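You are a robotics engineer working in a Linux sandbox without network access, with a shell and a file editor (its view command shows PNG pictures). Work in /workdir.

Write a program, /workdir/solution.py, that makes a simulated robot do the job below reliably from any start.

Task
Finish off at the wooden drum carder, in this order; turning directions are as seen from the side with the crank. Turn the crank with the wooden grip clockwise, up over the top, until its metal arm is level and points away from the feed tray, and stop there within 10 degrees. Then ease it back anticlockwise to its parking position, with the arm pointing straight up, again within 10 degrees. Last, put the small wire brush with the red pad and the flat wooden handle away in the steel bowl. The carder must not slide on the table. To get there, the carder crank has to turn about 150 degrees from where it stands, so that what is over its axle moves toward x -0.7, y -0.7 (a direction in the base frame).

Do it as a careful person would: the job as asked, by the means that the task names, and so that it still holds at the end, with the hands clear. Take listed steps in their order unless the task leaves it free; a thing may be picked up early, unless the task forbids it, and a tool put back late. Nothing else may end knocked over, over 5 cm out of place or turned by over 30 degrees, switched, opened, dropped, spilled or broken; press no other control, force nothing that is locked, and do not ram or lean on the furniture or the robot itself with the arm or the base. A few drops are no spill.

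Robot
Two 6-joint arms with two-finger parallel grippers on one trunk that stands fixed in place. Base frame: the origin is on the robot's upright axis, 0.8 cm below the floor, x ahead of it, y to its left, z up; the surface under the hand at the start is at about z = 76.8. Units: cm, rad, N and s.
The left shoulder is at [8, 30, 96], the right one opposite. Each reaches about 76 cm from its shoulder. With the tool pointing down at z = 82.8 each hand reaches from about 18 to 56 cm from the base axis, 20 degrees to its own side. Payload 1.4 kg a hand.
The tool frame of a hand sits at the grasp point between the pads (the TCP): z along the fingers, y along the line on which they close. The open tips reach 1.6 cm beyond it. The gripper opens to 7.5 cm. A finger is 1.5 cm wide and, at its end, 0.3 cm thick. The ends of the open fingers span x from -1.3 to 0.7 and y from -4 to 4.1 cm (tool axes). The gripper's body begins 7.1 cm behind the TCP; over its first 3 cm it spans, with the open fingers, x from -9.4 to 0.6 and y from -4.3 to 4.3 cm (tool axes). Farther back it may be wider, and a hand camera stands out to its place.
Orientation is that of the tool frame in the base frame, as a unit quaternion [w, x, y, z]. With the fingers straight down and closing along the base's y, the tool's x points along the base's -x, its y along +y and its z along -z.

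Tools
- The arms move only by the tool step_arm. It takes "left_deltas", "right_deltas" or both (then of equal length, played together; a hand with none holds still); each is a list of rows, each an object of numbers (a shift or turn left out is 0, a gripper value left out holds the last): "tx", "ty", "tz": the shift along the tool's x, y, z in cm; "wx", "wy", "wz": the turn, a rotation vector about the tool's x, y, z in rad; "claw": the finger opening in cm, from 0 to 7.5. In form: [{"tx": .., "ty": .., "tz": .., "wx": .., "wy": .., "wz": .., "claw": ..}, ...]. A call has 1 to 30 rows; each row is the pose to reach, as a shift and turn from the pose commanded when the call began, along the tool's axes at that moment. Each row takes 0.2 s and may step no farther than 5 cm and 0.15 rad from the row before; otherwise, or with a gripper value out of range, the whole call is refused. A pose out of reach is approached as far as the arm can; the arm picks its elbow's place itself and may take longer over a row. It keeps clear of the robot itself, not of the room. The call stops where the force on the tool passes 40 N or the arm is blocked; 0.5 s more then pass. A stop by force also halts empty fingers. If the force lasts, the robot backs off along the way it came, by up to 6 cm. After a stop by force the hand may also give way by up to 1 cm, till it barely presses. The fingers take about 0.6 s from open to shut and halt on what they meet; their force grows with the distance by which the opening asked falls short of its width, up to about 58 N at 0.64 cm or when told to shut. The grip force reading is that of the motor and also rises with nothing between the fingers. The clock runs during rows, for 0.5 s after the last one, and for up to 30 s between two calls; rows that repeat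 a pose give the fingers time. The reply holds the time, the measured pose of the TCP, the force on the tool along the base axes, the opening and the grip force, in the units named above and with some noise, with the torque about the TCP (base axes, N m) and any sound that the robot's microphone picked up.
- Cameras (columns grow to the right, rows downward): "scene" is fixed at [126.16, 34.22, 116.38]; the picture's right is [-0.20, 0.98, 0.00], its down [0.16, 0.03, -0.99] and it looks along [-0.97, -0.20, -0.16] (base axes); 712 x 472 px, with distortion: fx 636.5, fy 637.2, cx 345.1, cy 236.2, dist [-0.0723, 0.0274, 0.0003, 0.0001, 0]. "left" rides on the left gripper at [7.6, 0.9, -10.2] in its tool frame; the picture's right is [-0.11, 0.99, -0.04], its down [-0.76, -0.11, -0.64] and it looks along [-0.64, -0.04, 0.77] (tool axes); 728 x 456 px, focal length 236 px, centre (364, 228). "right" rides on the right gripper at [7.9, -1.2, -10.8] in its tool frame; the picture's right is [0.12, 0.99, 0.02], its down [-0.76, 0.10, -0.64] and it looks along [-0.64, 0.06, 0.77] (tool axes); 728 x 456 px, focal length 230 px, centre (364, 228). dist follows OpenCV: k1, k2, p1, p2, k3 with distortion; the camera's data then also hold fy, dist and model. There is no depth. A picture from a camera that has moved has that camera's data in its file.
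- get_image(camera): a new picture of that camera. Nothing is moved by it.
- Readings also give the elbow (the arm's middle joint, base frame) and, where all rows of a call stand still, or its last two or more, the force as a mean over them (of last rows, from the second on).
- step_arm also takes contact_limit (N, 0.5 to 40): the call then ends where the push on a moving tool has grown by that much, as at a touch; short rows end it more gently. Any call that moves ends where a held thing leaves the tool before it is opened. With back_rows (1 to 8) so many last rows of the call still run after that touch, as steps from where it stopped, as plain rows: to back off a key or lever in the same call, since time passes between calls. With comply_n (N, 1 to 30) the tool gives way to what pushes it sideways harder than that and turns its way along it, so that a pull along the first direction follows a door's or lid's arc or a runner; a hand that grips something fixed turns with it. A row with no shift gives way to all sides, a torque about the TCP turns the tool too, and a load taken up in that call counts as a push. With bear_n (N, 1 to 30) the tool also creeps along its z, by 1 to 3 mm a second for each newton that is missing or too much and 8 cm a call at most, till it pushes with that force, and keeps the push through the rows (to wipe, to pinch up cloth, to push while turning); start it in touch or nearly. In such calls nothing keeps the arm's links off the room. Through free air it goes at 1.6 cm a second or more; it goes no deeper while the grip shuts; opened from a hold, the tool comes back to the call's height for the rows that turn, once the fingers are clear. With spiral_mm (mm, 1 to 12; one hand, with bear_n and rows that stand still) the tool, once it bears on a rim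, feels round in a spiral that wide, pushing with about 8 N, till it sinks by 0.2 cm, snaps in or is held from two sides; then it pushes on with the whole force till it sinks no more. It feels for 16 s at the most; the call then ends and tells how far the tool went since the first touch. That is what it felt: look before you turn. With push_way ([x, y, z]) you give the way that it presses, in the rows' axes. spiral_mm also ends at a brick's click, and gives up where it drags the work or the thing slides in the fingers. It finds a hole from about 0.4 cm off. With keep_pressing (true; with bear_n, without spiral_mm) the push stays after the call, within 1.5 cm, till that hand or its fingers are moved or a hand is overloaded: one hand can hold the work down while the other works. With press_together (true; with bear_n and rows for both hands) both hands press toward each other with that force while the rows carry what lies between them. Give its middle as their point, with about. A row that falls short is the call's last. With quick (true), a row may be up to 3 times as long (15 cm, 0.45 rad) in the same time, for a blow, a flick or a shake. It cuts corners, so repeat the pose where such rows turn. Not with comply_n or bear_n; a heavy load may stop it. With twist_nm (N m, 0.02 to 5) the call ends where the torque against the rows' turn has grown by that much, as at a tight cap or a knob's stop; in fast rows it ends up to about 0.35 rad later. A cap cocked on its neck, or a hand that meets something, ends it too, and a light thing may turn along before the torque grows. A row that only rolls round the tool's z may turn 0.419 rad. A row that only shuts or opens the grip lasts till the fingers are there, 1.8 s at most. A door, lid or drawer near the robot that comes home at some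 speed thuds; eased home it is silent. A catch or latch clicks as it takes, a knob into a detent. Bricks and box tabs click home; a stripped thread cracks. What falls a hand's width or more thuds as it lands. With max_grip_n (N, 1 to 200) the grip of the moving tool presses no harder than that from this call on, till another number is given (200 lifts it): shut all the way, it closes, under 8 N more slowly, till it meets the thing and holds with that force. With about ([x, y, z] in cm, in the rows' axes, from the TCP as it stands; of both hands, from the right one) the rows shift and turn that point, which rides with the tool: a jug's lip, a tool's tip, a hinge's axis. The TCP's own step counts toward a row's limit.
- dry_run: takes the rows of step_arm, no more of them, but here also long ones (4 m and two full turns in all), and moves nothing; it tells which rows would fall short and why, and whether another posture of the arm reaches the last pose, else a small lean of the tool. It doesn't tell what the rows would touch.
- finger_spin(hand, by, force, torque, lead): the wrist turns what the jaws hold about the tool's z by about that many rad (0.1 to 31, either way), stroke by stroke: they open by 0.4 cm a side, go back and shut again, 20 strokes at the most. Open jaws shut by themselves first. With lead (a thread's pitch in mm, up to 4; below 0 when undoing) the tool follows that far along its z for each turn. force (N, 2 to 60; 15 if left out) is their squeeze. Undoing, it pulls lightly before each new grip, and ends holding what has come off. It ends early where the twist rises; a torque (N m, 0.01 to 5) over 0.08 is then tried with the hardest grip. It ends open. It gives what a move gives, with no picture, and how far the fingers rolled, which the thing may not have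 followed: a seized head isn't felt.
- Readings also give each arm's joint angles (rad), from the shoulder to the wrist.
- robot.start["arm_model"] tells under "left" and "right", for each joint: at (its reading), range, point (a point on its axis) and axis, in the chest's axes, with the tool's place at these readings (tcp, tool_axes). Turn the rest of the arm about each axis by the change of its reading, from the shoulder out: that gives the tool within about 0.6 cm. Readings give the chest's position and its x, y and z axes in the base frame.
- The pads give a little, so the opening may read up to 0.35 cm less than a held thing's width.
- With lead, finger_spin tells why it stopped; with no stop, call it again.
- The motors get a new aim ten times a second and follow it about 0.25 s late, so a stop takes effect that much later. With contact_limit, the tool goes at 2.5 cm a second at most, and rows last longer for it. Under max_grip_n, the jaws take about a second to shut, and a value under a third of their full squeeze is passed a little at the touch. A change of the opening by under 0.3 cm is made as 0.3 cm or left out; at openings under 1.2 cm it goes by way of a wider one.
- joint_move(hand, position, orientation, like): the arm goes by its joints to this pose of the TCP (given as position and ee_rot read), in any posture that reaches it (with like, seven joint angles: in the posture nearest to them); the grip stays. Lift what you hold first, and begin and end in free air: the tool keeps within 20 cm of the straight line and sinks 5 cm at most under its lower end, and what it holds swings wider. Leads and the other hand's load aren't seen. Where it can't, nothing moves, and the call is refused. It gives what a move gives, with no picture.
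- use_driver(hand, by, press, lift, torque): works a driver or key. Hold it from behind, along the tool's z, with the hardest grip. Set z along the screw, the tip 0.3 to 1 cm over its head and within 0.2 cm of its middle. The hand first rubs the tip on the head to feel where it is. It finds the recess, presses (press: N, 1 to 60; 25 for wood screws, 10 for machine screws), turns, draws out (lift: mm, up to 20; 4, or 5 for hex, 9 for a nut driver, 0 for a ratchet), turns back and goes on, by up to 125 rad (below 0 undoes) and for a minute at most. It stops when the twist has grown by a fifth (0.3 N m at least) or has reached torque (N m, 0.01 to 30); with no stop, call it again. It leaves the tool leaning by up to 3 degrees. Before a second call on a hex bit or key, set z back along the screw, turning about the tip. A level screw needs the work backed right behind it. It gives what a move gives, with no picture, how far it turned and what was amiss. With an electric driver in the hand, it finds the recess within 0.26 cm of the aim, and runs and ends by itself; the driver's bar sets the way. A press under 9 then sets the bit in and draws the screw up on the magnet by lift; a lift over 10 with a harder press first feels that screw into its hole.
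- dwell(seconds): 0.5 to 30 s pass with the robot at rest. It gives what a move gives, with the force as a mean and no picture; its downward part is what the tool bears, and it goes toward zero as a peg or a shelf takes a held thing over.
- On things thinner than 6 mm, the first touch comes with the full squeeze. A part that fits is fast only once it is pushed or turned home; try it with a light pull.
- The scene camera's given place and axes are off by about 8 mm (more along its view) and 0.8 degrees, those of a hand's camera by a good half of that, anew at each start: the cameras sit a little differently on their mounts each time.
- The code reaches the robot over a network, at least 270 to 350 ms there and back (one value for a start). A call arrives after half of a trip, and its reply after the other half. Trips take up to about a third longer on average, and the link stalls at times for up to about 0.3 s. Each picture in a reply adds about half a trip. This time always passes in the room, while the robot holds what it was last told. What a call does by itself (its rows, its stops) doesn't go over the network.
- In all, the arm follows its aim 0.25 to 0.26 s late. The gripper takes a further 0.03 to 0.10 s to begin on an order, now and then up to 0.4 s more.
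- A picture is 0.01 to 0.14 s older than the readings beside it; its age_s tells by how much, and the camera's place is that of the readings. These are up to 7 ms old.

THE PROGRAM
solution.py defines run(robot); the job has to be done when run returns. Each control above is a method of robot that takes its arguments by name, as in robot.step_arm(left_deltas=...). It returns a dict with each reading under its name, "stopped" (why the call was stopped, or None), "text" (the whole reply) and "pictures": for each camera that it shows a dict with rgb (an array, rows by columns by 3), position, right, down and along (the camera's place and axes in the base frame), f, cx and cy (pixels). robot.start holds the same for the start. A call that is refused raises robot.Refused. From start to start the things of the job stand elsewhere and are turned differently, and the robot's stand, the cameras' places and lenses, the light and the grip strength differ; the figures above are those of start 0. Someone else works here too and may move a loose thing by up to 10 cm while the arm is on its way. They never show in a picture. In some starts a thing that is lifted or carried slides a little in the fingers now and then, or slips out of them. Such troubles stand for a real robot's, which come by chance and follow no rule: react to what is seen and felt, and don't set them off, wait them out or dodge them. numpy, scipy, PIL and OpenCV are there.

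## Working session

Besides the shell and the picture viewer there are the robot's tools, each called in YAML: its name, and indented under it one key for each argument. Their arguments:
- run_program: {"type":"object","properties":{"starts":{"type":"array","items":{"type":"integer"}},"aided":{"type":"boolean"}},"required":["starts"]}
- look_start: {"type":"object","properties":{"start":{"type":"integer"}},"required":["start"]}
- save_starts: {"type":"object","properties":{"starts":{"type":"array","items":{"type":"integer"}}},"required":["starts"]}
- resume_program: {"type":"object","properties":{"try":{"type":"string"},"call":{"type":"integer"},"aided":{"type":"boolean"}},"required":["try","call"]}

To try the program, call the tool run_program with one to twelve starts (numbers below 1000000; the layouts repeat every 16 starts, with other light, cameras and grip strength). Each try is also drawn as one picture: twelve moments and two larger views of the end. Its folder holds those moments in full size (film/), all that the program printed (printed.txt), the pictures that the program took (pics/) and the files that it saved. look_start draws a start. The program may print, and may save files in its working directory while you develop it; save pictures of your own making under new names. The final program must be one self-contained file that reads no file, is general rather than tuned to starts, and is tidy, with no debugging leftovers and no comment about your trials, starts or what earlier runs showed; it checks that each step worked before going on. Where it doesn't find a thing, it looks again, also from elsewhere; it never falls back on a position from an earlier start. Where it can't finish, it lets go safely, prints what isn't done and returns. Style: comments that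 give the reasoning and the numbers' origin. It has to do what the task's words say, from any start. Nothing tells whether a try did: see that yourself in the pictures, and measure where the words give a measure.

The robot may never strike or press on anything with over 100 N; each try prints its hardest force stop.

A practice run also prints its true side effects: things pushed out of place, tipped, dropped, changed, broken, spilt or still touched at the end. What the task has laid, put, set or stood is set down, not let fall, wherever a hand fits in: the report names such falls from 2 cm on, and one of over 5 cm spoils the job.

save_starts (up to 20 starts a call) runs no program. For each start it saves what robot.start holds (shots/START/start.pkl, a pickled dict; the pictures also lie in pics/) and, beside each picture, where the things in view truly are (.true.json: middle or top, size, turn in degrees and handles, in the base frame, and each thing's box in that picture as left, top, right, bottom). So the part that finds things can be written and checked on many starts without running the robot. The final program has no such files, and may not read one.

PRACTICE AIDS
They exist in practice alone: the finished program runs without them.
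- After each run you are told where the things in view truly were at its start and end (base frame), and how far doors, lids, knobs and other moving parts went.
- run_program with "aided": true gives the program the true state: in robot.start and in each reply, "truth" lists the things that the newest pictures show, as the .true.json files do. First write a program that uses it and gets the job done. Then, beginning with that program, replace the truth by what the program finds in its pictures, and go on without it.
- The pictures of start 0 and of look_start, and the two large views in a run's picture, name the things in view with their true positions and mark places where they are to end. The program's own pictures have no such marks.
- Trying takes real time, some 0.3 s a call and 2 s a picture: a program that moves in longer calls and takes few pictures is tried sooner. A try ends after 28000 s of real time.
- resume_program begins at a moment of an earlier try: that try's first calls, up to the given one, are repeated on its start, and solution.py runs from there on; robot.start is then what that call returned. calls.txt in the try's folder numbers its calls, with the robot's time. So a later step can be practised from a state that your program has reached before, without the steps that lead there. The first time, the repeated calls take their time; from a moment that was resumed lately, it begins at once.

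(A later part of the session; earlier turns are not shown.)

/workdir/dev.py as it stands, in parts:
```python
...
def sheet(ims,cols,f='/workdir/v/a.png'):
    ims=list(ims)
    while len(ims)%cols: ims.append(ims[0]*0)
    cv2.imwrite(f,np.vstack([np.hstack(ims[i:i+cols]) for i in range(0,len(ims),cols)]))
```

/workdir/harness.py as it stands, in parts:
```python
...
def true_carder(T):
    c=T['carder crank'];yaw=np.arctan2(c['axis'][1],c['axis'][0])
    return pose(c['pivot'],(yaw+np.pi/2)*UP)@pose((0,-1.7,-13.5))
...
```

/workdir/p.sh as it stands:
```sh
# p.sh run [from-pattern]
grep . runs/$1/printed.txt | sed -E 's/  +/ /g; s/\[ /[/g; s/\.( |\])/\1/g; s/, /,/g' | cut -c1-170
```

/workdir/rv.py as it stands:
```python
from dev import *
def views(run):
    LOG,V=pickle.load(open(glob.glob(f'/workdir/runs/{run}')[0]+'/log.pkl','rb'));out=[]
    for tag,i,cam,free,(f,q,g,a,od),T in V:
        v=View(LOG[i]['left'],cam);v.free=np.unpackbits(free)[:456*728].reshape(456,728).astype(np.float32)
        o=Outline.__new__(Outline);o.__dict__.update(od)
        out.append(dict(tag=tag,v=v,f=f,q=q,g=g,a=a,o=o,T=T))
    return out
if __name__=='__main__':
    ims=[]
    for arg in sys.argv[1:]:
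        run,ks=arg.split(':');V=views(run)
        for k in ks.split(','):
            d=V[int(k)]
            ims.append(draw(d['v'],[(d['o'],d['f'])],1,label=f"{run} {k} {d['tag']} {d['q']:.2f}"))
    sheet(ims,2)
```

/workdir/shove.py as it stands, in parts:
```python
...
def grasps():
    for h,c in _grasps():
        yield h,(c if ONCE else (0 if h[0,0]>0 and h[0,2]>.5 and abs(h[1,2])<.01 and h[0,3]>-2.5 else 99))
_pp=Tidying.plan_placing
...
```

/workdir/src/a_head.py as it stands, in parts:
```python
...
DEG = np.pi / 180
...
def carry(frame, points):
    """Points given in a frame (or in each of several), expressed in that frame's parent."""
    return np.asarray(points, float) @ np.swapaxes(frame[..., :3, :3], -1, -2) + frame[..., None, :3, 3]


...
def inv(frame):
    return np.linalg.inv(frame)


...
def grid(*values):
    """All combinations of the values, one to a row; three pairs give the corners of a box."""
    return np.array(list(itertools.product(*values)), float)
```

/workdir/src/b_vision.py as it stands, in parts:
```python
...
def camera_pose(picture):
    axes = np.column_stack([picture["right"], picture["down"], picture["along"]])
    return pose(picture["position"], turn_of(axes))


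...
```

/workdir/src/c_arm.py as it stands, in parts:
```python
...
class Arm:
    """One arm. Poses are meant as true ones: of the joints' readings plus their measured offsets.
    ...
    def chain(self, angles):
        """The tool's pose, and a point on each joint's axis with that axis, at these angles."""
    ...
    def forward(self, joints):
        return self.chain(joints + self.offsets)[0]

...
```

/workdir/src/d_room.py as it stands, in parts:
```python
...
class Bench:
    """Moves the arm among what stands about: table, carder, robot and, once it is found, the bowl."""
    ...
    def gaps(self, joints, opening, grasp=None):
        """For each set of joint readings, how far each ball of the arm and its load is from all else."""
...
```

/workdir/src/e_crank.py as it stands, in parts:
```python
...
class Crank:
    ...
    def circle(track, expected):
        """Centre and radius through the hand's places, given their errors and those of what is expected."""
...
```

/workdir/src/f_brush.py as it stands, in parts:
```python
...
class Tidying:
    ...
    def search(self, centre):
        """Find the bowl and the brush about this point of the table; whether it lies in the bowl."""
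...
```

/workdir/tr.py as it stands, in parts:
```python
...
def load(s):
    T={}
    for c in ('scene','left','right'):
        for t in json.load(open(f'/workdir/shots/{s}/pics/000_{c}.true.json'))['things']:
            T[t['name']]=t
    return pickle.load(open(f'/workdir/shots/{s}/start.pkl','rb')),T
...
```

```bash
cd /workdir && sh p.sh 019_start80 | tail -8; for s in 80 96 87 89; do sh p.sh 019_start$s | grep -B1 'Done: parking'|head -1; done
```

```text
 File "solution.py",line 925,in hover
 grasp = self.plan_picking()
 File "solution.py",line 1133,in new
 r=old(s,*a,**k);print(f'c{NOW[1]}',name,say(s,r,*a));return r
 File "solution.py",line 892,in plan_picking
 costs += self.bench.strain(self.brush @ holds,HALF_OPEN,8)
numpy._core._exceptions._UFuncOutputCastingError: Cannot cast ufunc 'add' output from dtype('float64') to dtype('int64') with casting rule 'same_kind'
END [114.4,63] TRUE [42.2,8.6,78.1] -148.0 0 TRUE [58.2,26.3,81.5] -148.0 0
c60 see True 0.63/0.22 at -1.6 TRUE -1.6
c58 see True 0.66/0.26 at -1.7 TRUE -1.2
c54 see True 0.61/0.32 at -1.0 TRUE -1.3
c57 see True 0.67/0.24 at -2.0 TRUE -2.1
```

```bash
cd /workdir && sed -i 's/(0 if h\[0,0\]>0/(0. if h[0,0]>0/; s/else 99))/else 99.))/' shove.py && cat src/*.py harness.py shove.py > solution.py
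```

```text
(no output)
```

run_program:
  starts: [80,96,87]
  aided: true

```text
start 80: the program ran to its end; ended at 317 s after 178 calls; force stops 0; side effects: none; picture: runs/020_start80/film.png
truly, at the start (base frame, cm): carder crank middle [66.7, -0.7, 91.6], turned to -100.0 degrees (shut 0.0, open 360.0); wire flick brush middle [42.2, 8.6, 78.1], turned -148.0 degrees; steel mixing bowl middle [58.2, 26.3, 81.5], turned -148.0 degrees; doffer pin middle [33.0, -39.5, 77.7], turned 10.0 degrees; white packing brush middle [55.0, -29.8, 79.6], turned -60.0 degrees; flat screwdriver middle [26.7, -55.5, 78.4], turned 4.0 degrees; wooden crank grip middle [66.0, 6.9, 94.5], turned to -0.0 degrees (shut 0.0, open 360.0); carding drum middle [75.6, -11.8, 90.3], turned to -100.0 degrees (shut 0.0, open 360.0)
truly, at the end (base frame, cm): carder crank middle [65.1, -2.4, 92.9], turned to -38.3 degrees (shut 0.0, open 360.0); wire flick brush middle [62.4, 30.4, 84.6], turned -135.0 degrees; steel mixing bowl middle [59.2, 27.0, 81.5], turned -149.0 degrees; doffer pin middle [33.0, -39.5, 77.7], turned 10.0 degrees; flat screwdriver middle [26.7, -55.5, 78.4], turned 4.0 degrees; wooden crank grip middle [60.9, 1.4, 98.8], turned to -64.6 degrees (shut 0.0, open 360.0); sponge middle [5.0, -76.0, 92.2]; white packing brush middle [55.0, -29.8, 79.6], turned -60.0 degrees
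truly, parts that move: carder crank turns from 0 (shut) to 360 (open) degrees: -100 at the start, -100.2 to 51 on the way, -38.3 at the end; wooden crank grip turns from 0 (shut) to 360 (open) degrees: -0 at the start, -151.9 to -0 on the way, -64.6 at the end; carding drum turns from 0 (shut) to 360 (open) degrees: -100 at the start, -100.2 to 51 on the way, -38.3 at the end; small carding roller turns from 0 (shut) to 360 (open) degrees: 26.8 at the start, -13.7 to 26.9 on the way, 10.3 at the end

start 96: the program ran to its end; ended at 283 s after 156 calls; force stops 0; side effects: none; picture: runs/020_start96/film.png
truly, at the start (base frame, cm): carder crank middle [66.7, -0.7, 91.6], turned to -100.0 degrees (shut 0.0, open 360.0); wire flick brush middle [42.2, 8.6, 78.1], turned -148.0 degrees; steel mixing bowl middle [58.2, 26.3, 81.5], turned -148.0 degrees; doffer pin middle [33.0, -39.5, 77.7], turned 10.0 degrees; white packing brush middle [55.0, -29.8, 79.6], turned -60.0 degrees; flat screwdriver middle [26.7, -55.5, 78.4], turned 4.0 degrees; wooden crank grip middle [66.0, 6.9, 94.5], turned to -0.0 degrees (shut 0.0, open 360.0); carding drum middle [75.6, -11.8, 90.3], turned to -100.0 degrees (shut 0.0, open 360.0)
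truly, at the end (base frame, cm): carder crank middle [64.3, -3.2, 92.5], turned to -10.6 degrees (shut 0.0, open 360.0); wire flick brush middle [62.2, 28.5, 84.5], turned -152.0 degrees; steel mixing bowl middle [58.1, 26.3, 81.5], turned -147.0 degrees; doffer pin middle [33.0, -39.5, 77.7], turned 10.0 degrees; flat screwdriver middle [26.7, -55.5, 78.4], turned 4.0 degrees; wooden crank grip middle [58.2, -1.5, 97.7], turned to -170.0 degrees (shut 0.0, open 360.0); sponge middle [5.0, -76.0, 92.2]; white packing brush middle [55.0, -29.8, 79.6], turned -60.0 degrees
truly, parts that move: carder crank turns from 0 (shut) to 360 (open) degrees: -100 at the start, -100 to 48.6 on the way, -10.6 at the end; wooden crank grip turns from 0 (shut) to 360 (open) degrees: -0 at the start, -170 to -0 on the way, -170 at the end; carding drum turns from 0 (shut) to 360 (open) degrees: -100 at the start, -100 to 48.6 on the way, -10.6 at the end; small carding roller turns from 0 (shut) to 360 (open) degrees: 26.8 at the start, -13 to 26.8 on the way, 2.8 at the end; kitchen scale tare button slides from 0 (shut) to 2 (open) mm: -0 at the start, -0 to -0 on the way, -0 at the end

start 87: the program ran to its end; ended at 246 s after 132 calls; force stops 0; side effects: none; picture: runs/020_start87/film.png
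truly, at the start (base frame, cm): carder crank middle [65.7, -13.6, 90.5], turned to -100.0 degrees (shut 0.0, open 360.0); wire flick brush middle [41.3, 0.5, 77.0], turned -131.0 degrees; steel mixing bowl middle [60.5, 13.7, 80.4], turned -130.0 degrees; doffer pin middle [28.4, -49.1, 76.6], turned -111.0 degrees; white packing brush middle [50.8, -39.0, 78.4], turned -39.0 degrees; carding drum middle [73.0, -25.8, 89.2], turned to -100.0 degrees (shut 0.0, open 360.0); wooden crank grip middle [66.1, -6.0, 93.4], turned to -0.0 degrees (shut 0.0, open 360.0); idler pulley middle [74.4, -42.6, 89.2], turned to 95.9 degrees (shut 0.0, open 360.0)
truly, at the end (base frame, cm): carder crank middle [63.9, -15.1, 91.8], turned to -37.4 degrees (shut 0.0, open 360.0); wire flick brush middle [67.1, 19.6, 83.7], turned -117.0 degrees; steel mixing bowl middle [64.8, 15.9, 80.4], turned -135.0 degrees; doffer pin middle [28.4, -49.1, 76.6], turned -111.0 degrees; flat screwdriver middle [12.8, -56.1, 77.1], turned -119.0 degrees; white packing brush middle [50.8, -39.0, 78.4], turned -39.0 degrees; wooden crank grip middle [60.1, -10.9, 97.7], turned to -64.8 degrees (shut 0.0, open 360.0)
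truly, parts that move: carder crank turns from 0 (shut) to 360 (open) degrees: -100 at the start, -100 to 48.8 on the way, -37.4 at the end; carding drum turns from 0 (shut) to 360 (open) degrees: -100 at the start, -100 to 48.8 on the way, -37.4 at the end; wooden crank grip turns from 0 (shut) to 360 (open) degrees: -0 at the start, -149.2 to -0 on the way, -64.8 at the end; idler pulley turns from 0 (shut) to 360 (open) degrees: 95.9 at the start, -46.8 to 95.9 on the way, 35.9 at the end; small carding roller turns from 0 (shut) to 360 (open) degrees: 26.8 at the start, -13.1 to 26.8 on the way, 10 at the end
```

```bash
cd /workdir && for s in 80 96 87; do echo == $s; sh p.sh 020_start$s | sed -n '/parking/,$p' | grep -E 'plan_|SHOVED|Backing|Done|Not done|Error|grip 0|touch|MOVED|STOP|END'; done
```

```text
== 80
Done: parking the crank.
c62 plan_picking [0.1 -0 1.6][-0 10 180]
c76 touch_down True [0.09 -0.04 0.89] TRUE [42.2,8.6,78.1] -148.0 0 TRUE [58.2,26.3,81.5] -148.0 0
c79 grip 0 -> 2.33 TRUE [42.5,8.1,78.2] -148.0 0
c80 plan_picking [-0.4 -0 1.7][-0 -8 180]
c80 plan_picking [-2.6 0.2 1.7][179 -8 -174]
c80 plan_picking [-2.6 0 1.7][180 -8 180]
c80 plan_picking [-2.8 0 1.7][180 0 180]
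c89 touch_down True [0.47 -0.16 1.19] TRUE [44.8,15.0,78.2] -148.0 1 TRUE [59.3,27.0,81.5] -148.0 0
SHOVED 6 TRUE [44.8,15.0,78.1] -148.0 0
Backing off: test.
c95 plan_picking [0.3 -0 1.5][-0 20 180]
c109 touch_down True [-0.05 -0.06 1.1 ] TRUE [44.8,15.0,78.1] -148.0 0 TRUE [59.3,27.0,81.5] -148.0 0
c112 grip 0 -> 2.32 TRUE [45.0,14.7,78.2] -148.0 0
Backing off: the hand has no room to lay the brush in the bowl.
c129 touch_down True [0.35 -0.2 0.9 ] TRUE [43.9,9.2,78.4] -148.0 3 TRUE [59.1,27.0,81.5] -150.0 0
c135 plan_picking [-0.4 -0 1.7][-0 -8 180]
c149 touch_down True [0.39 -0.23 0.65] TRUE [43.8,9.3,78.1] -148.0 0 TRUE [59.1,27.0,81.5] -150.0 0
c152 grip 0 -> 2.34 TRUE [44.0,9.0,78.2] -149.0 0
c173 touch_down True [0.64 0.09 1.05] TRUE [62.8,30.2,84.6] -136.0 32 TRUE [59.5,27.1,81.7] -149.0 4
Done: putting the brush in the bowl.
END [315.8,178] TRUE [62.4,30.4,84.6] -135.0 36 TRUE [59.2,27.0,81.5] -149.0 0
== 96
Done: parking the crank.
c62 plan_picking [-0.4 -0 1.7][-0 -8 180]
c65 MOVED wire flick brush [42.2,8.6,78.1] [38.6,4.1,78.1]
c66 plan_picking [-2.6 0 1.7][180 -8 180]
c82 touch_down True [0.07 -0.08 0.04] TRUE [37.3,2.5,78.1] -147.0 0 TRUE [58.2,26.3,81.5] -148.0 0
c85 grip 0 -> 2.32 TRUE [37.2,2.6,78.2] -146.0 0
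c86 plan_picking [-2.6 0 1.7][180 -8 180]
c86 plan_picking [-2.6 0 1.7][180 -8 180]
c86 plan_picking [-2.6 0 1.7][180 -8 180]
c86 plan_picking [-2.8 0 1.7][180 0 180]
c86 plan_picking [-2.8 0 1.7][180 0 180]
c86 plan_picking [-2.6 0 1.7][180 -8 180]
c86 plan_picking [-2.6 0 1.7][180 -8 180]
c86 plan_picking [-2.6 0 1.7][180 -8 180]
c86 plan_picking [-2.6 0 1.7][180 -8 180]
c86 plan_picking [-2.6 0 1.7][180 -8 180]
c86 plan_picking [-2.6 0 1.7][180 -8 180]
c86 plan_picking [-2.8 0 1.7][180 0 180]
c86 plan_picking [-3.1 0 1.6][180 10 180]
c86 plan_picking [-2.8 0 1.7][180 0 180]
c86 plan_picking [-0.4 -0 1.7][-0 -8 180]
c86 plan_picking [-2.8 0 1.7][180 0 180]
c86 plan_picking [-2.8 0 1.7][180 0 180]
c86 plan_picking [-2.8 0 1.7][180 0 180]
c86 plan_picking [-2.8 0 1.7][180 0 180]
c86 plan_picking [-2.8 0 1.7][180 0 180]
c86 plan_picking [-2.8 0 1.7][180 0 180]
c86 plan_picking [-2.6 0 1.7][180 -8 180]
c86 plan_picking [-2.8 0 1.7][180 0 180]
c86 plan_picking [-2.6 0 1.7][180 -8 180]
c86 plan_picking [-2.6 0 1.7][180 -8 180]
c86 plan_picking [-0.4 -0 1.7][-0 -8 180]
c86 plan_picking [-2.6 0 1.7][180 -8 180]
c86 plan_picking [-2.8 0 1.7][180 0 180]
c86 plan_picking [-2.6 0 1.7][180 -8 180]
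c86 plan_picking [-2.8 0 1.7][180 0 180]
c86 plan_picking [-2.2 -0.3 1.7][-0 0 -168]
c86 plan_picking [-2.8 0 1.7][180 0 180]
c97 touch_down True [0.29 -0.07 0.3 ] TRUE [46.6,3.4,78.2] -157.0 0 TRUE [58.2,26.3,81.5] -148.0 0
SHOVED 39 TRUE [46.6,3.5,78.1] -157.0 0
Backing off: test.
c103 plan_picking [-0.4 -0.2 1.7][-1 -8 -174]
c126 touch_down True [0.41 -0.58 0.18] TRUE [46.6,3.5,78.1] -157.0 0 TRUE [58.2,26.3,81.5] -148.0 0
c129 grip 0 -> 2.36 TRUE [46.6,3.3,78.3] -157.0 4
c151 touch_down True [0.43 0.03 1.03] TRUE [61.8,28.1,84.9] -150.0 30 TRUE [58.1,26.3,81.5] -147.0 0
c152 MOVED wire flick brush [61.8,28.1,84.9] [62.2,28.5,84.5]
Done: putting the brush in the bowl.
END [282.2,156] TRUE [62.2,28.5,84.5] -152.0 36 TRUE [58.1,26.3,81.5] -147.0 0
== 87
Done: parking the crank.
c53 plan_picking [0.1 -0 1.6][-0 10 180]
c69 touch_down True [0.03 -0.02 0.55] TRUE [41.3,0.5,77.0] -131.0 0 TRUE [60.5,13.7,80.4] -130.0 0
c72 grip 0 -> 2.31 TRUE [41.4,0.5,77.0] -131.0 0
c73 plan_picking [-3.1 0 1.6][180 10 180]
c73 plan_picking [-3.1 0 1.6][180 10 180]
c73 plan_picking [-0.2 -0.2 1.7][0 0 -174]
c73 plan_picking [-3.1 -0.2 1.6][179 10 174]
c73 plan_picking [-3.1 0 1.6][180 10 180]
c73 plan_picking [-3.1 0 1.6][180 10 180]
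c73 plan_picking [-3.1 0 1.6][180 10 180]
c73 plan_picking [-3.1 0 1.6][180 10 180]
c74 MOVED steel mixing bowl [60.5,13.7,80.4] [62.9,15.0,80.4]
c84 touch_down True [1.01 -0.59 0.74] TRUE [47.6,8.0,77.3] -144.0 2 TRUE [64.1,15.4,80.7] -140.0 6
c86 MOVED steel mixing bowl [64.3,15.6,80.7] [64.8,15.9,80.4]
SHOVED 39 TRUE [47.6,8.0,77.0] -145.0 0
Backing off: test.
c90 plan_picking [-4.1 0.3 1.7][178 -8 -168]
c103 touch_down True [0.17 -0.03 1.1 ] TRUE [47.6,8.0,77.0] -145.0 0 TRUE [64.8,15.9,80.4] -136.0 0
c106 grip 0 -> 2.38 TRUE [47.7,7.9,77.2] -145.0 5
c127 touch_down True [0.37 0.38 1.67] TRUE [67.1,19.5,83.8] -117.0 39 TRUE [64.7,15.9,80.4] -135.0 0
Done: putting the brush in the bowl.
END [245.7,132] TRUE [67.1,19.6,83.7] -117.0 38 TRUE [64.8,15.9,80.4] -135.0 0
```

```bash
cd /workdir && python3 - <<'E'
from rv import *
V=views('020_start96')
for k,d in enumerate(V):
    if k>9 and (k==10 or d['v'].camera[0,3]!=V[k-1]['v'].camera[0,3]): print(k,d['tag'],d['T']['carder crank']['now'],d['T']['wooden crank grip']['now'],d['T']['wire flick brush']['centre'])
c=pickle.load(open('runs/020_start96/calls.pkl','rb'))
for i,x in enumerate(c):
    if 84<i<136 and x['time_s']: print(i+1,x['time_s'],x['left_position'],x['left_ft_force'])
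E
ls runs/020_start96/film
```

```text
10 carder see -37.9 -63.9 [42.2, 8.6, 78.1]
11 bowl search -37.9 -63.9 [42.2, 8.6, 78.1]
15 brush see_brush -37.9 -63.9 [42.2, 8.6, 78.1]
17 brush see_brush -37.9 -63.9 [37.3, 2.5, 78.1]
19 brush see_brush -37.9 -63.9 [37.3, 2.5, 78.1]
21 brush see_brush -37.9 -63.9 [37.3, 2.5, 78.1]
23 brush see_brush -37.9 -63.9 [37.3, 2.5, 78.1]
25 bowl search -37.9 -63.9 [46.6, 3.5, 78.1]
29 brush see_brush -37.9 -63.9 [46.6, 3.5, 78.1]
31 brush see_brush -15.6 -123.7 [46.6, 3.5, 78.1]
33 brush see_brush -10.6 -170.0 [46.6, 3.5, 78.1]
35 bowl see_bowl -10.6 -170.0 [50.4, 7.5, 96.8]
37 bowl see_bowl -10.6 -170.0 [62.6, 29.2, 97.6]
39 bowl see_bowl -10.6 -170.0 [62.2, 28.7, 94.7]
41 bowl see_bowl -10.6 -170.0 [61.7, 28.5, 89.1]
43 bowl search -10.6 -170.0 [62.2, 28.5, 84.5]
86 148.6 [38.8, 2.28, 79.17] [-1.5, 1.4, 7.4]
87 150.5 [38.74, 2.41, 82.83] [2.9, -3.1, -2.6]
88 169.7 [48.25, 3.13, 82.18] [-5.6, 5.2, -0.8]
89 171.0 [48.42, 3.28, 81.64] [-4.9, 3.8, -0.7]
90 172.0 [48.52, 3.22, 81.37] [-2.8, 0.5, 1.3]
91 173.1 [48.61, 3.08, 81.24] [0.0, 0.1, 0.9]
92 174.1 [48.61, 3.14, 80.82] [-1.8, -0.1, 1.8]
93 175.2 [48.67, 3.07, 80.5] [1.6, -1.4, 2.6]
94 176.3 [48.65, 3.12, 80.01] [-3.7, 1.3, 1.9]
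95 177.3 [48.71, 3.07, 79.68] [2.4, -4.2, 1.6]
96 178.4 [48.76, 3.07, 79.55] [-0.3, -0.5, 2.4]
97 179.4 [48.76, 3.08, 79.5] [-2.6, -0.7, 4.0]
98 180.5 [48.74, 3.07, 79.47] [-2.5, 0.7, 4.6]
99 182.6 [49.06, 2.5, 79.61] [-3.9, 1.3, 4.0]
100 186.0 [48.74, 2.82, 101.52] [5.0, -3.0, 2.2]
101 188.1 [48.72, 2.84, 101.43] [2.6, -2.4, 1.0]
102 194.0 [42.39, 18.61, 105.52] [-8.1, 1.6, -5.9]
104 199.4 [42.45, 18.59, 105.58] [-0.7, 0.2, 0.3]
105 202.6 [46.94, 2.61, 89.91] [0.4, 0.9, 2.7]
107 205.8 [46.86, 8.19, 87.64] [-2.1, 1.0, -0.3]
108 208.0 [47.09, 2.66, 83.68] [-11.2, 8.4, -0.8]
110 210.4 [46.72, 2.37, 82.78] [-7.9, 6.4, 0.4]
111 211.5 [47.21, 2.22, 82.54] [-6.5, 6.2, 0.1]
112 212.5 [47.49, 2.06, 82.46] [2.5, 0.3, -0.3]
113 213.5 [47.51, 2.03, 82.51] [2.2, 1.4, -1.1]
114 214.8 [47.78, 1.84, 82.15] [6.4, -2.4, -0.6]
115 215.8 [47.92, 1.8, 82.05] [4.8, -1.0, 1.2]
116 216.9 [47.97, 1.74, 81.83] [9.0, -3.3, 0.7]
117 217.9 [48.0, 1.72, 81.57] [2.9, -1.3, 1.6]
118 219.0 [48.03, 1.67, 81.32] [7.2, -3.2, 0.6]
119 220.0 [48.01, 1.62, 80.97] [4.9, -1.4, 0.4]
120 221.1 [48.07, 1.59, 80.78] [4.5, -1.0, 1.9]
121 222.1 [48.1, 1.59, 80.41] [0.4, 0.3, 1.4]
122 223.2 [48.02, 1.55, 80.01] [-0.5, 1.4, 1.4]
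123 224.2 [48.03, 1.51, 79.67] [-6.8, 4.3, 1.1]
124 225.2 [48.13, 1.47, 79.34] [0.9, 0.4, 2.0]
125 226.3 [48.12, 1.47, 79.2] [-6.3, 4.4, 4.5]
126 227.3 [48.13, 1.45, 79.18] [-0.6, 0.1, 4.1]
127 228.4 [48.13, 1.45, 79.16] [-0.4, 0.2, 5.6]
129 231.8 [47.82, 2.0, 78.96] [2.9, 0.1, 5.3]
130 233.8 [47.81, 2.05, 78.99] [1.4, 0.2, 7.2]
131 236.0 [47.76, 2.12, 82.14] [11.1, -6.1, -1.9]
132 238.2 [47.81, 8.42, 83.22] [9.7, -3.4, -1.4]
133 242.2 [47.63, 2.65, 99.81] [5.3, -2.4, -0.7]
135 245.7 [49.88, 5.99, 99.06] [1.5, -0.8, -0.8]
00_0s.png
01_21s.png
02_40s.png
03_60s.png
04_78s.png
05_96s.png
06_111s.png
07_133s.png
08_170s.png
09_206s.png
10_242s.png
11_283s.png
```

View /workdir/runs/020_start96/film.png

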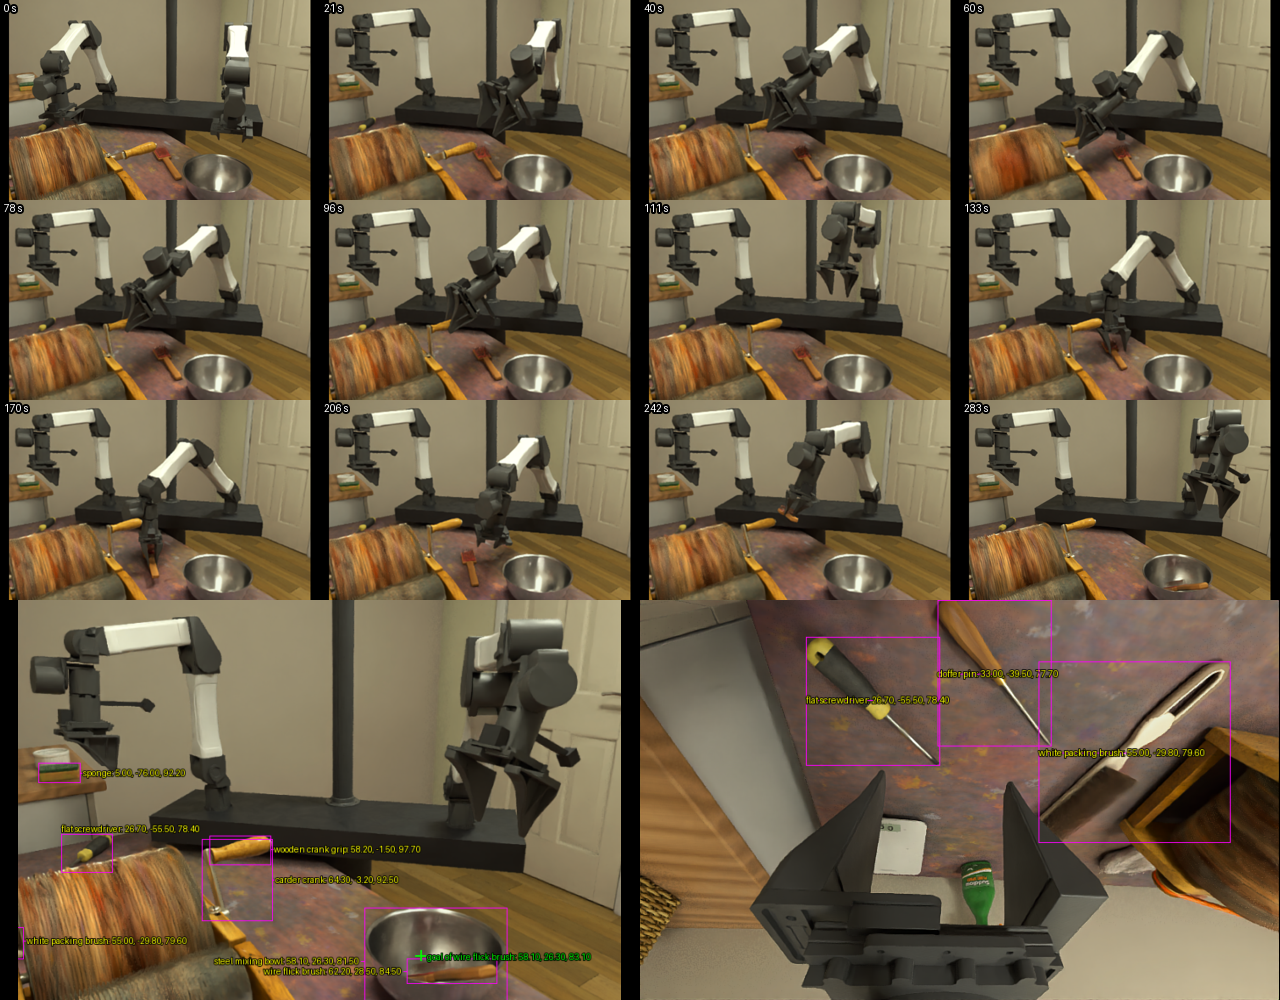

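```bash
cd /workdir && cat > t26.py <<'E'
from rv import *
import re
class R:
    def __init__(s,st): s.start=st
r='020_start96';V=views(r);st,T=load(0);arm=Arm(R(st),'left')
arm.offsets=np.array(re.search(r'offs \[(.*?)\]',open(f'runs/{r}/printed.txt').read())[1].split(),float)*DEG
b=Bench(arm,[d for d in V if d['tag']=='carder see'][0]['g']);b.bowl=V[27]['g']
print(arm.offsets/DEG,(inv(true_carder(T))@b.carder)[:3,3],V[31]['f'][:3,3])
c=pickle.load(open(f'runs/{r}/calls.pkl','rb'));J=lambda i:np.array(c[i-1]['left_joint angles'])[arm.real]
for a,e in((104,105),(105,107),(107,108),(108,127),(130,131),(131,132),(132,133)):
    j=np.linspace(J(a),J(e),9);g=b.gaps(j,5.5);print(a,e,g.min(1),g.argmin(1))
    if a in(105,107,108): print('   grip end in tool',carry(inv(arm.forward(j))@b.carder,[(0,11.5,22)])[::2,0].round(1).tolist())
E
python3 t26.py; python3 - <<'E'
import cv2,numpy as np
a=[cv2.resize(cv2.imread(f'/workdir/runs/{f}')[y:y+240,x:x+240],None,fx=2,fy=2,interpolation=cv2.INTER_CUBIC) for f,x,y in(('020_start96/film/09_206s.png',260,110),('020_start96/film/11_283s.png',450,20),('017_start777769/film/11_309s.png',450,0))]
cv2.imwrite('/workdir/v/a.png',np.hstack(a))
E
```

```text
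[-0.    0.03  0.33  5.9  -0.42 -1.74] [-2.22  1.48 -0.09] [44.95  2.92 77.2 ]
104 105 [18.32 15.63 13.06 10.49  7.94  5.5   3.37  2.01  1.08] [ 8  8  8 10 10 10 10 10 10]
105 107 [1.08 1.48 1.91 2.36 2.83 3.31 3.81 4.36 4.93] [10 10 10 10 10 10 10 10 10]
   grip end in tool [[-10.3, -6.6, -7.8], [-9.6, -7.8, -8.3], [-9.0, -9.0, -8.8], [-8.3, -10.1, -9.2], [-7.7, -11.3, -9.7]]
107 108 [4.93 4.57 3.93 3.35 2.92 2.68 2.12 1.36 0.62] [10 10 13 13 13 13 16 16 16]
   grip end in tool [[-7.7, -11.3, -9.7], [-7.6, -10.0, -11.2], [-7.6, -8.7, -12.7], [-7.7, -7.4, -14.2], [-7.9, -6.1, -15.7]]
108 127 [ 0.62  0.44  0.27  0.11 -0.01 -0.04 -0.    0.12  0.31] [16 16 16 16 16 16 16 16 16]
   grip end in tool [[-7.9, -6.1, -15.7], [-7.7, -5.9, -16.8], [-7.5, -5.7, -17.9], [-7.4, -5.5, -19.0], [-7.3, -5.4, -20.1]]
130 131 [0.67 0.49 0.36 0.27 0.22 0.23 0.27 0.37 0.49] [16 16 16 16 16 16 16 16 16]
131 132 [0.49 1.18 1.89 2.62 2.54 2.12 1.8  1.59 1.52] [16 16 16 16  3  3  3  3  3]
132 133 [1.52 3.54 3.59 2.25 1.87 1.79 2.74 3.69 4.68] [ 3  3 10 10 10 10 10  8  8]
```

View /workdir/v/a.png

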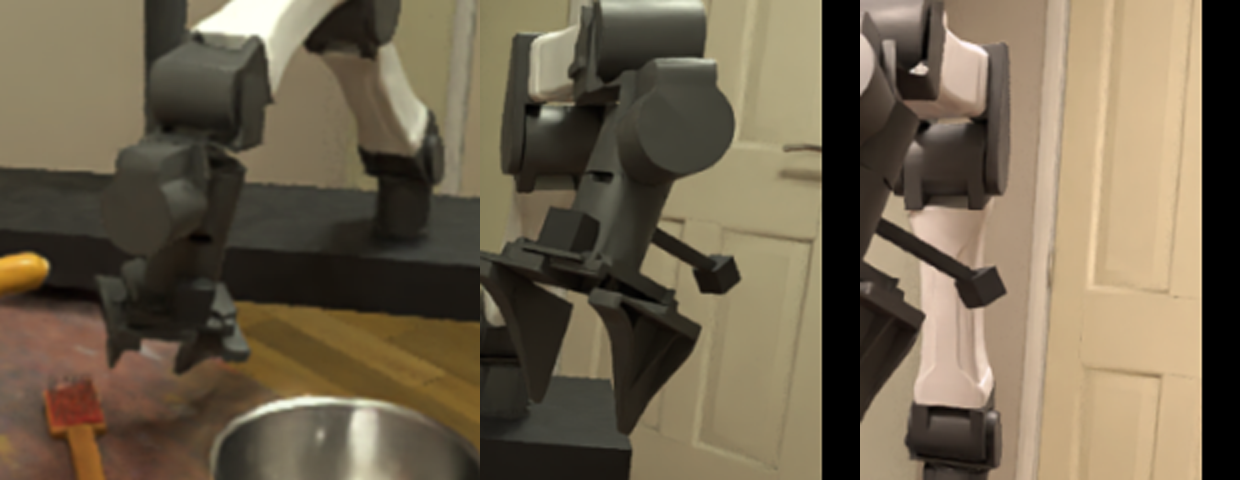

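```bash
cd /workdir && cat > t27.py <<'E'
from rv import *
import re
class R:
    def __init__(s,st): s.start=st
def scene(r,name,balls,crop=130):
    s=int(r.split('start')[-1]);st,T=load(s%16);arm=Arm(R(st),'left')
    arm.offsets=np.array(re.search(r'offs \[(.*?)\]',open(f'runs/{r}/printed.txt').read())[1].split(),float)*DEG
    LOG,V=pickle.load(open(f'runs/{r}/log.pkl','rb'));p=LOG[0]['scene'];cam=camera_pose(p)
    c=[x for x in pickle.load(open(f'runs/{r}/calls.pkl','rb')) if x['time_s'] is not None]
    f=glob.glob(f'runs/{r}/film/{name}_*')[0];t=float(f.split('_')[-1][:-5]);x=min(c,key=lambda x:abs(x['time_s']-t));j=np.array(x['left_joint angles'])[arm.real]
    C,Rr=balls(arm,j[None]);L=carry(inv(cam),C[0]);im=cv2.imread(f);sc=im.shape[1]/p['rgb'].shape[1]
    K=np.array([[p['f'],0,p['cx']],[0,p.get('fy',p['f']),p['cy']],[0,0,1]]);px=cv2.projectPoints(L,np.zeros(3),np.zeros(3),K,np.array(p.get('dist',[0]*5),float))[0][:,0]*sc
    k=440/(42*p['f']*sc/L[:17,2].mean());ctr=px[14:18].mean(0);M=np.array([[k,0,220-k*ctr[0]],[0,k,220-k*ctr[1]]]);im=cv2.warpAffine(im,M,(440,440),flags=cv2.INTER_CUBIC)
    im=(255*(im/255)**.7).astype(np.uint8)
    for q,rr,z in zip(px,Rr,L[:,2]): cv2.circle(im,tuple((M@[*q,1]).astype(int)),int(rr*p['f']*sc/z*k),(0,255,0),1)
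    return im,arm
def old(arm,j):
    half=3
    finger = np.vstack([(-0.3, half + 0.2, 0.8, 0.8), grid((-3.5, -0.5), [half + 0.6], [-2.4], [1.2]),grid((-8, -0.8), [half + 1], [-6.8], [1.6]), grid([-8.2], [3.2], (-7.8, -10), [1.6])])
    balls=np.vstack([finger,finger*(1,-1,1,1),[(-4.4, 0, -10, 4.3), (-4.4, 0, -15, 4)],[(3, 0.5, -12.5, 2), (*arm.mount[:3, 3], 2.5)]])
    tools,P,A=arm.chain(j+arm.offsets)
    return np.concatenate([carry(tools,balls[:,:3]),P[:,4:5]+SG*A[:,4:5],np.linspace(P[:,3],P[:,2],5,axis=1)],1),np.r_[balls[:,3],[4.5]*6]
if __name__=='__main__':
    st,T=load(0);arm=Arm(R(st),'left');t,P,A=arm.chain(arm.home);print(carry(inv(t),P),A@t[:3,:3]);SG=(-9.5-carry(inv(t),P)[4,0])*(A@t[:3,:3])[4,0];print(SG)
    sheet([scene(r,n,old)[0] for r,n in(('020_start96','09'),('020_start96','11'),('020_start96','08'),('020_start96','03'),('020_start87','07'),('020_start87','00'))],3)
E
python3 t27.py
```

```text
[[ 33.7   -0.04  -3.57]
 [ 31.69  -0.07  -7.66]
 [ 19.78  -0.21 -31.22]
 [ -4.4   -0.06 -24.03]
 [ -8.35   0.02 -16.64]
 [ -4.4    0.   -13.1 ]] [[ 0.    0.01  1.  ]
 [ 0.    1.   -0.01]
 [ 0.    1.   -0.01]
 [ 0.    1.   -0.01]
 [-1.    0.    0.  ]
 [ 0.    0.   -1.  ]]
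1.147157240937566
```

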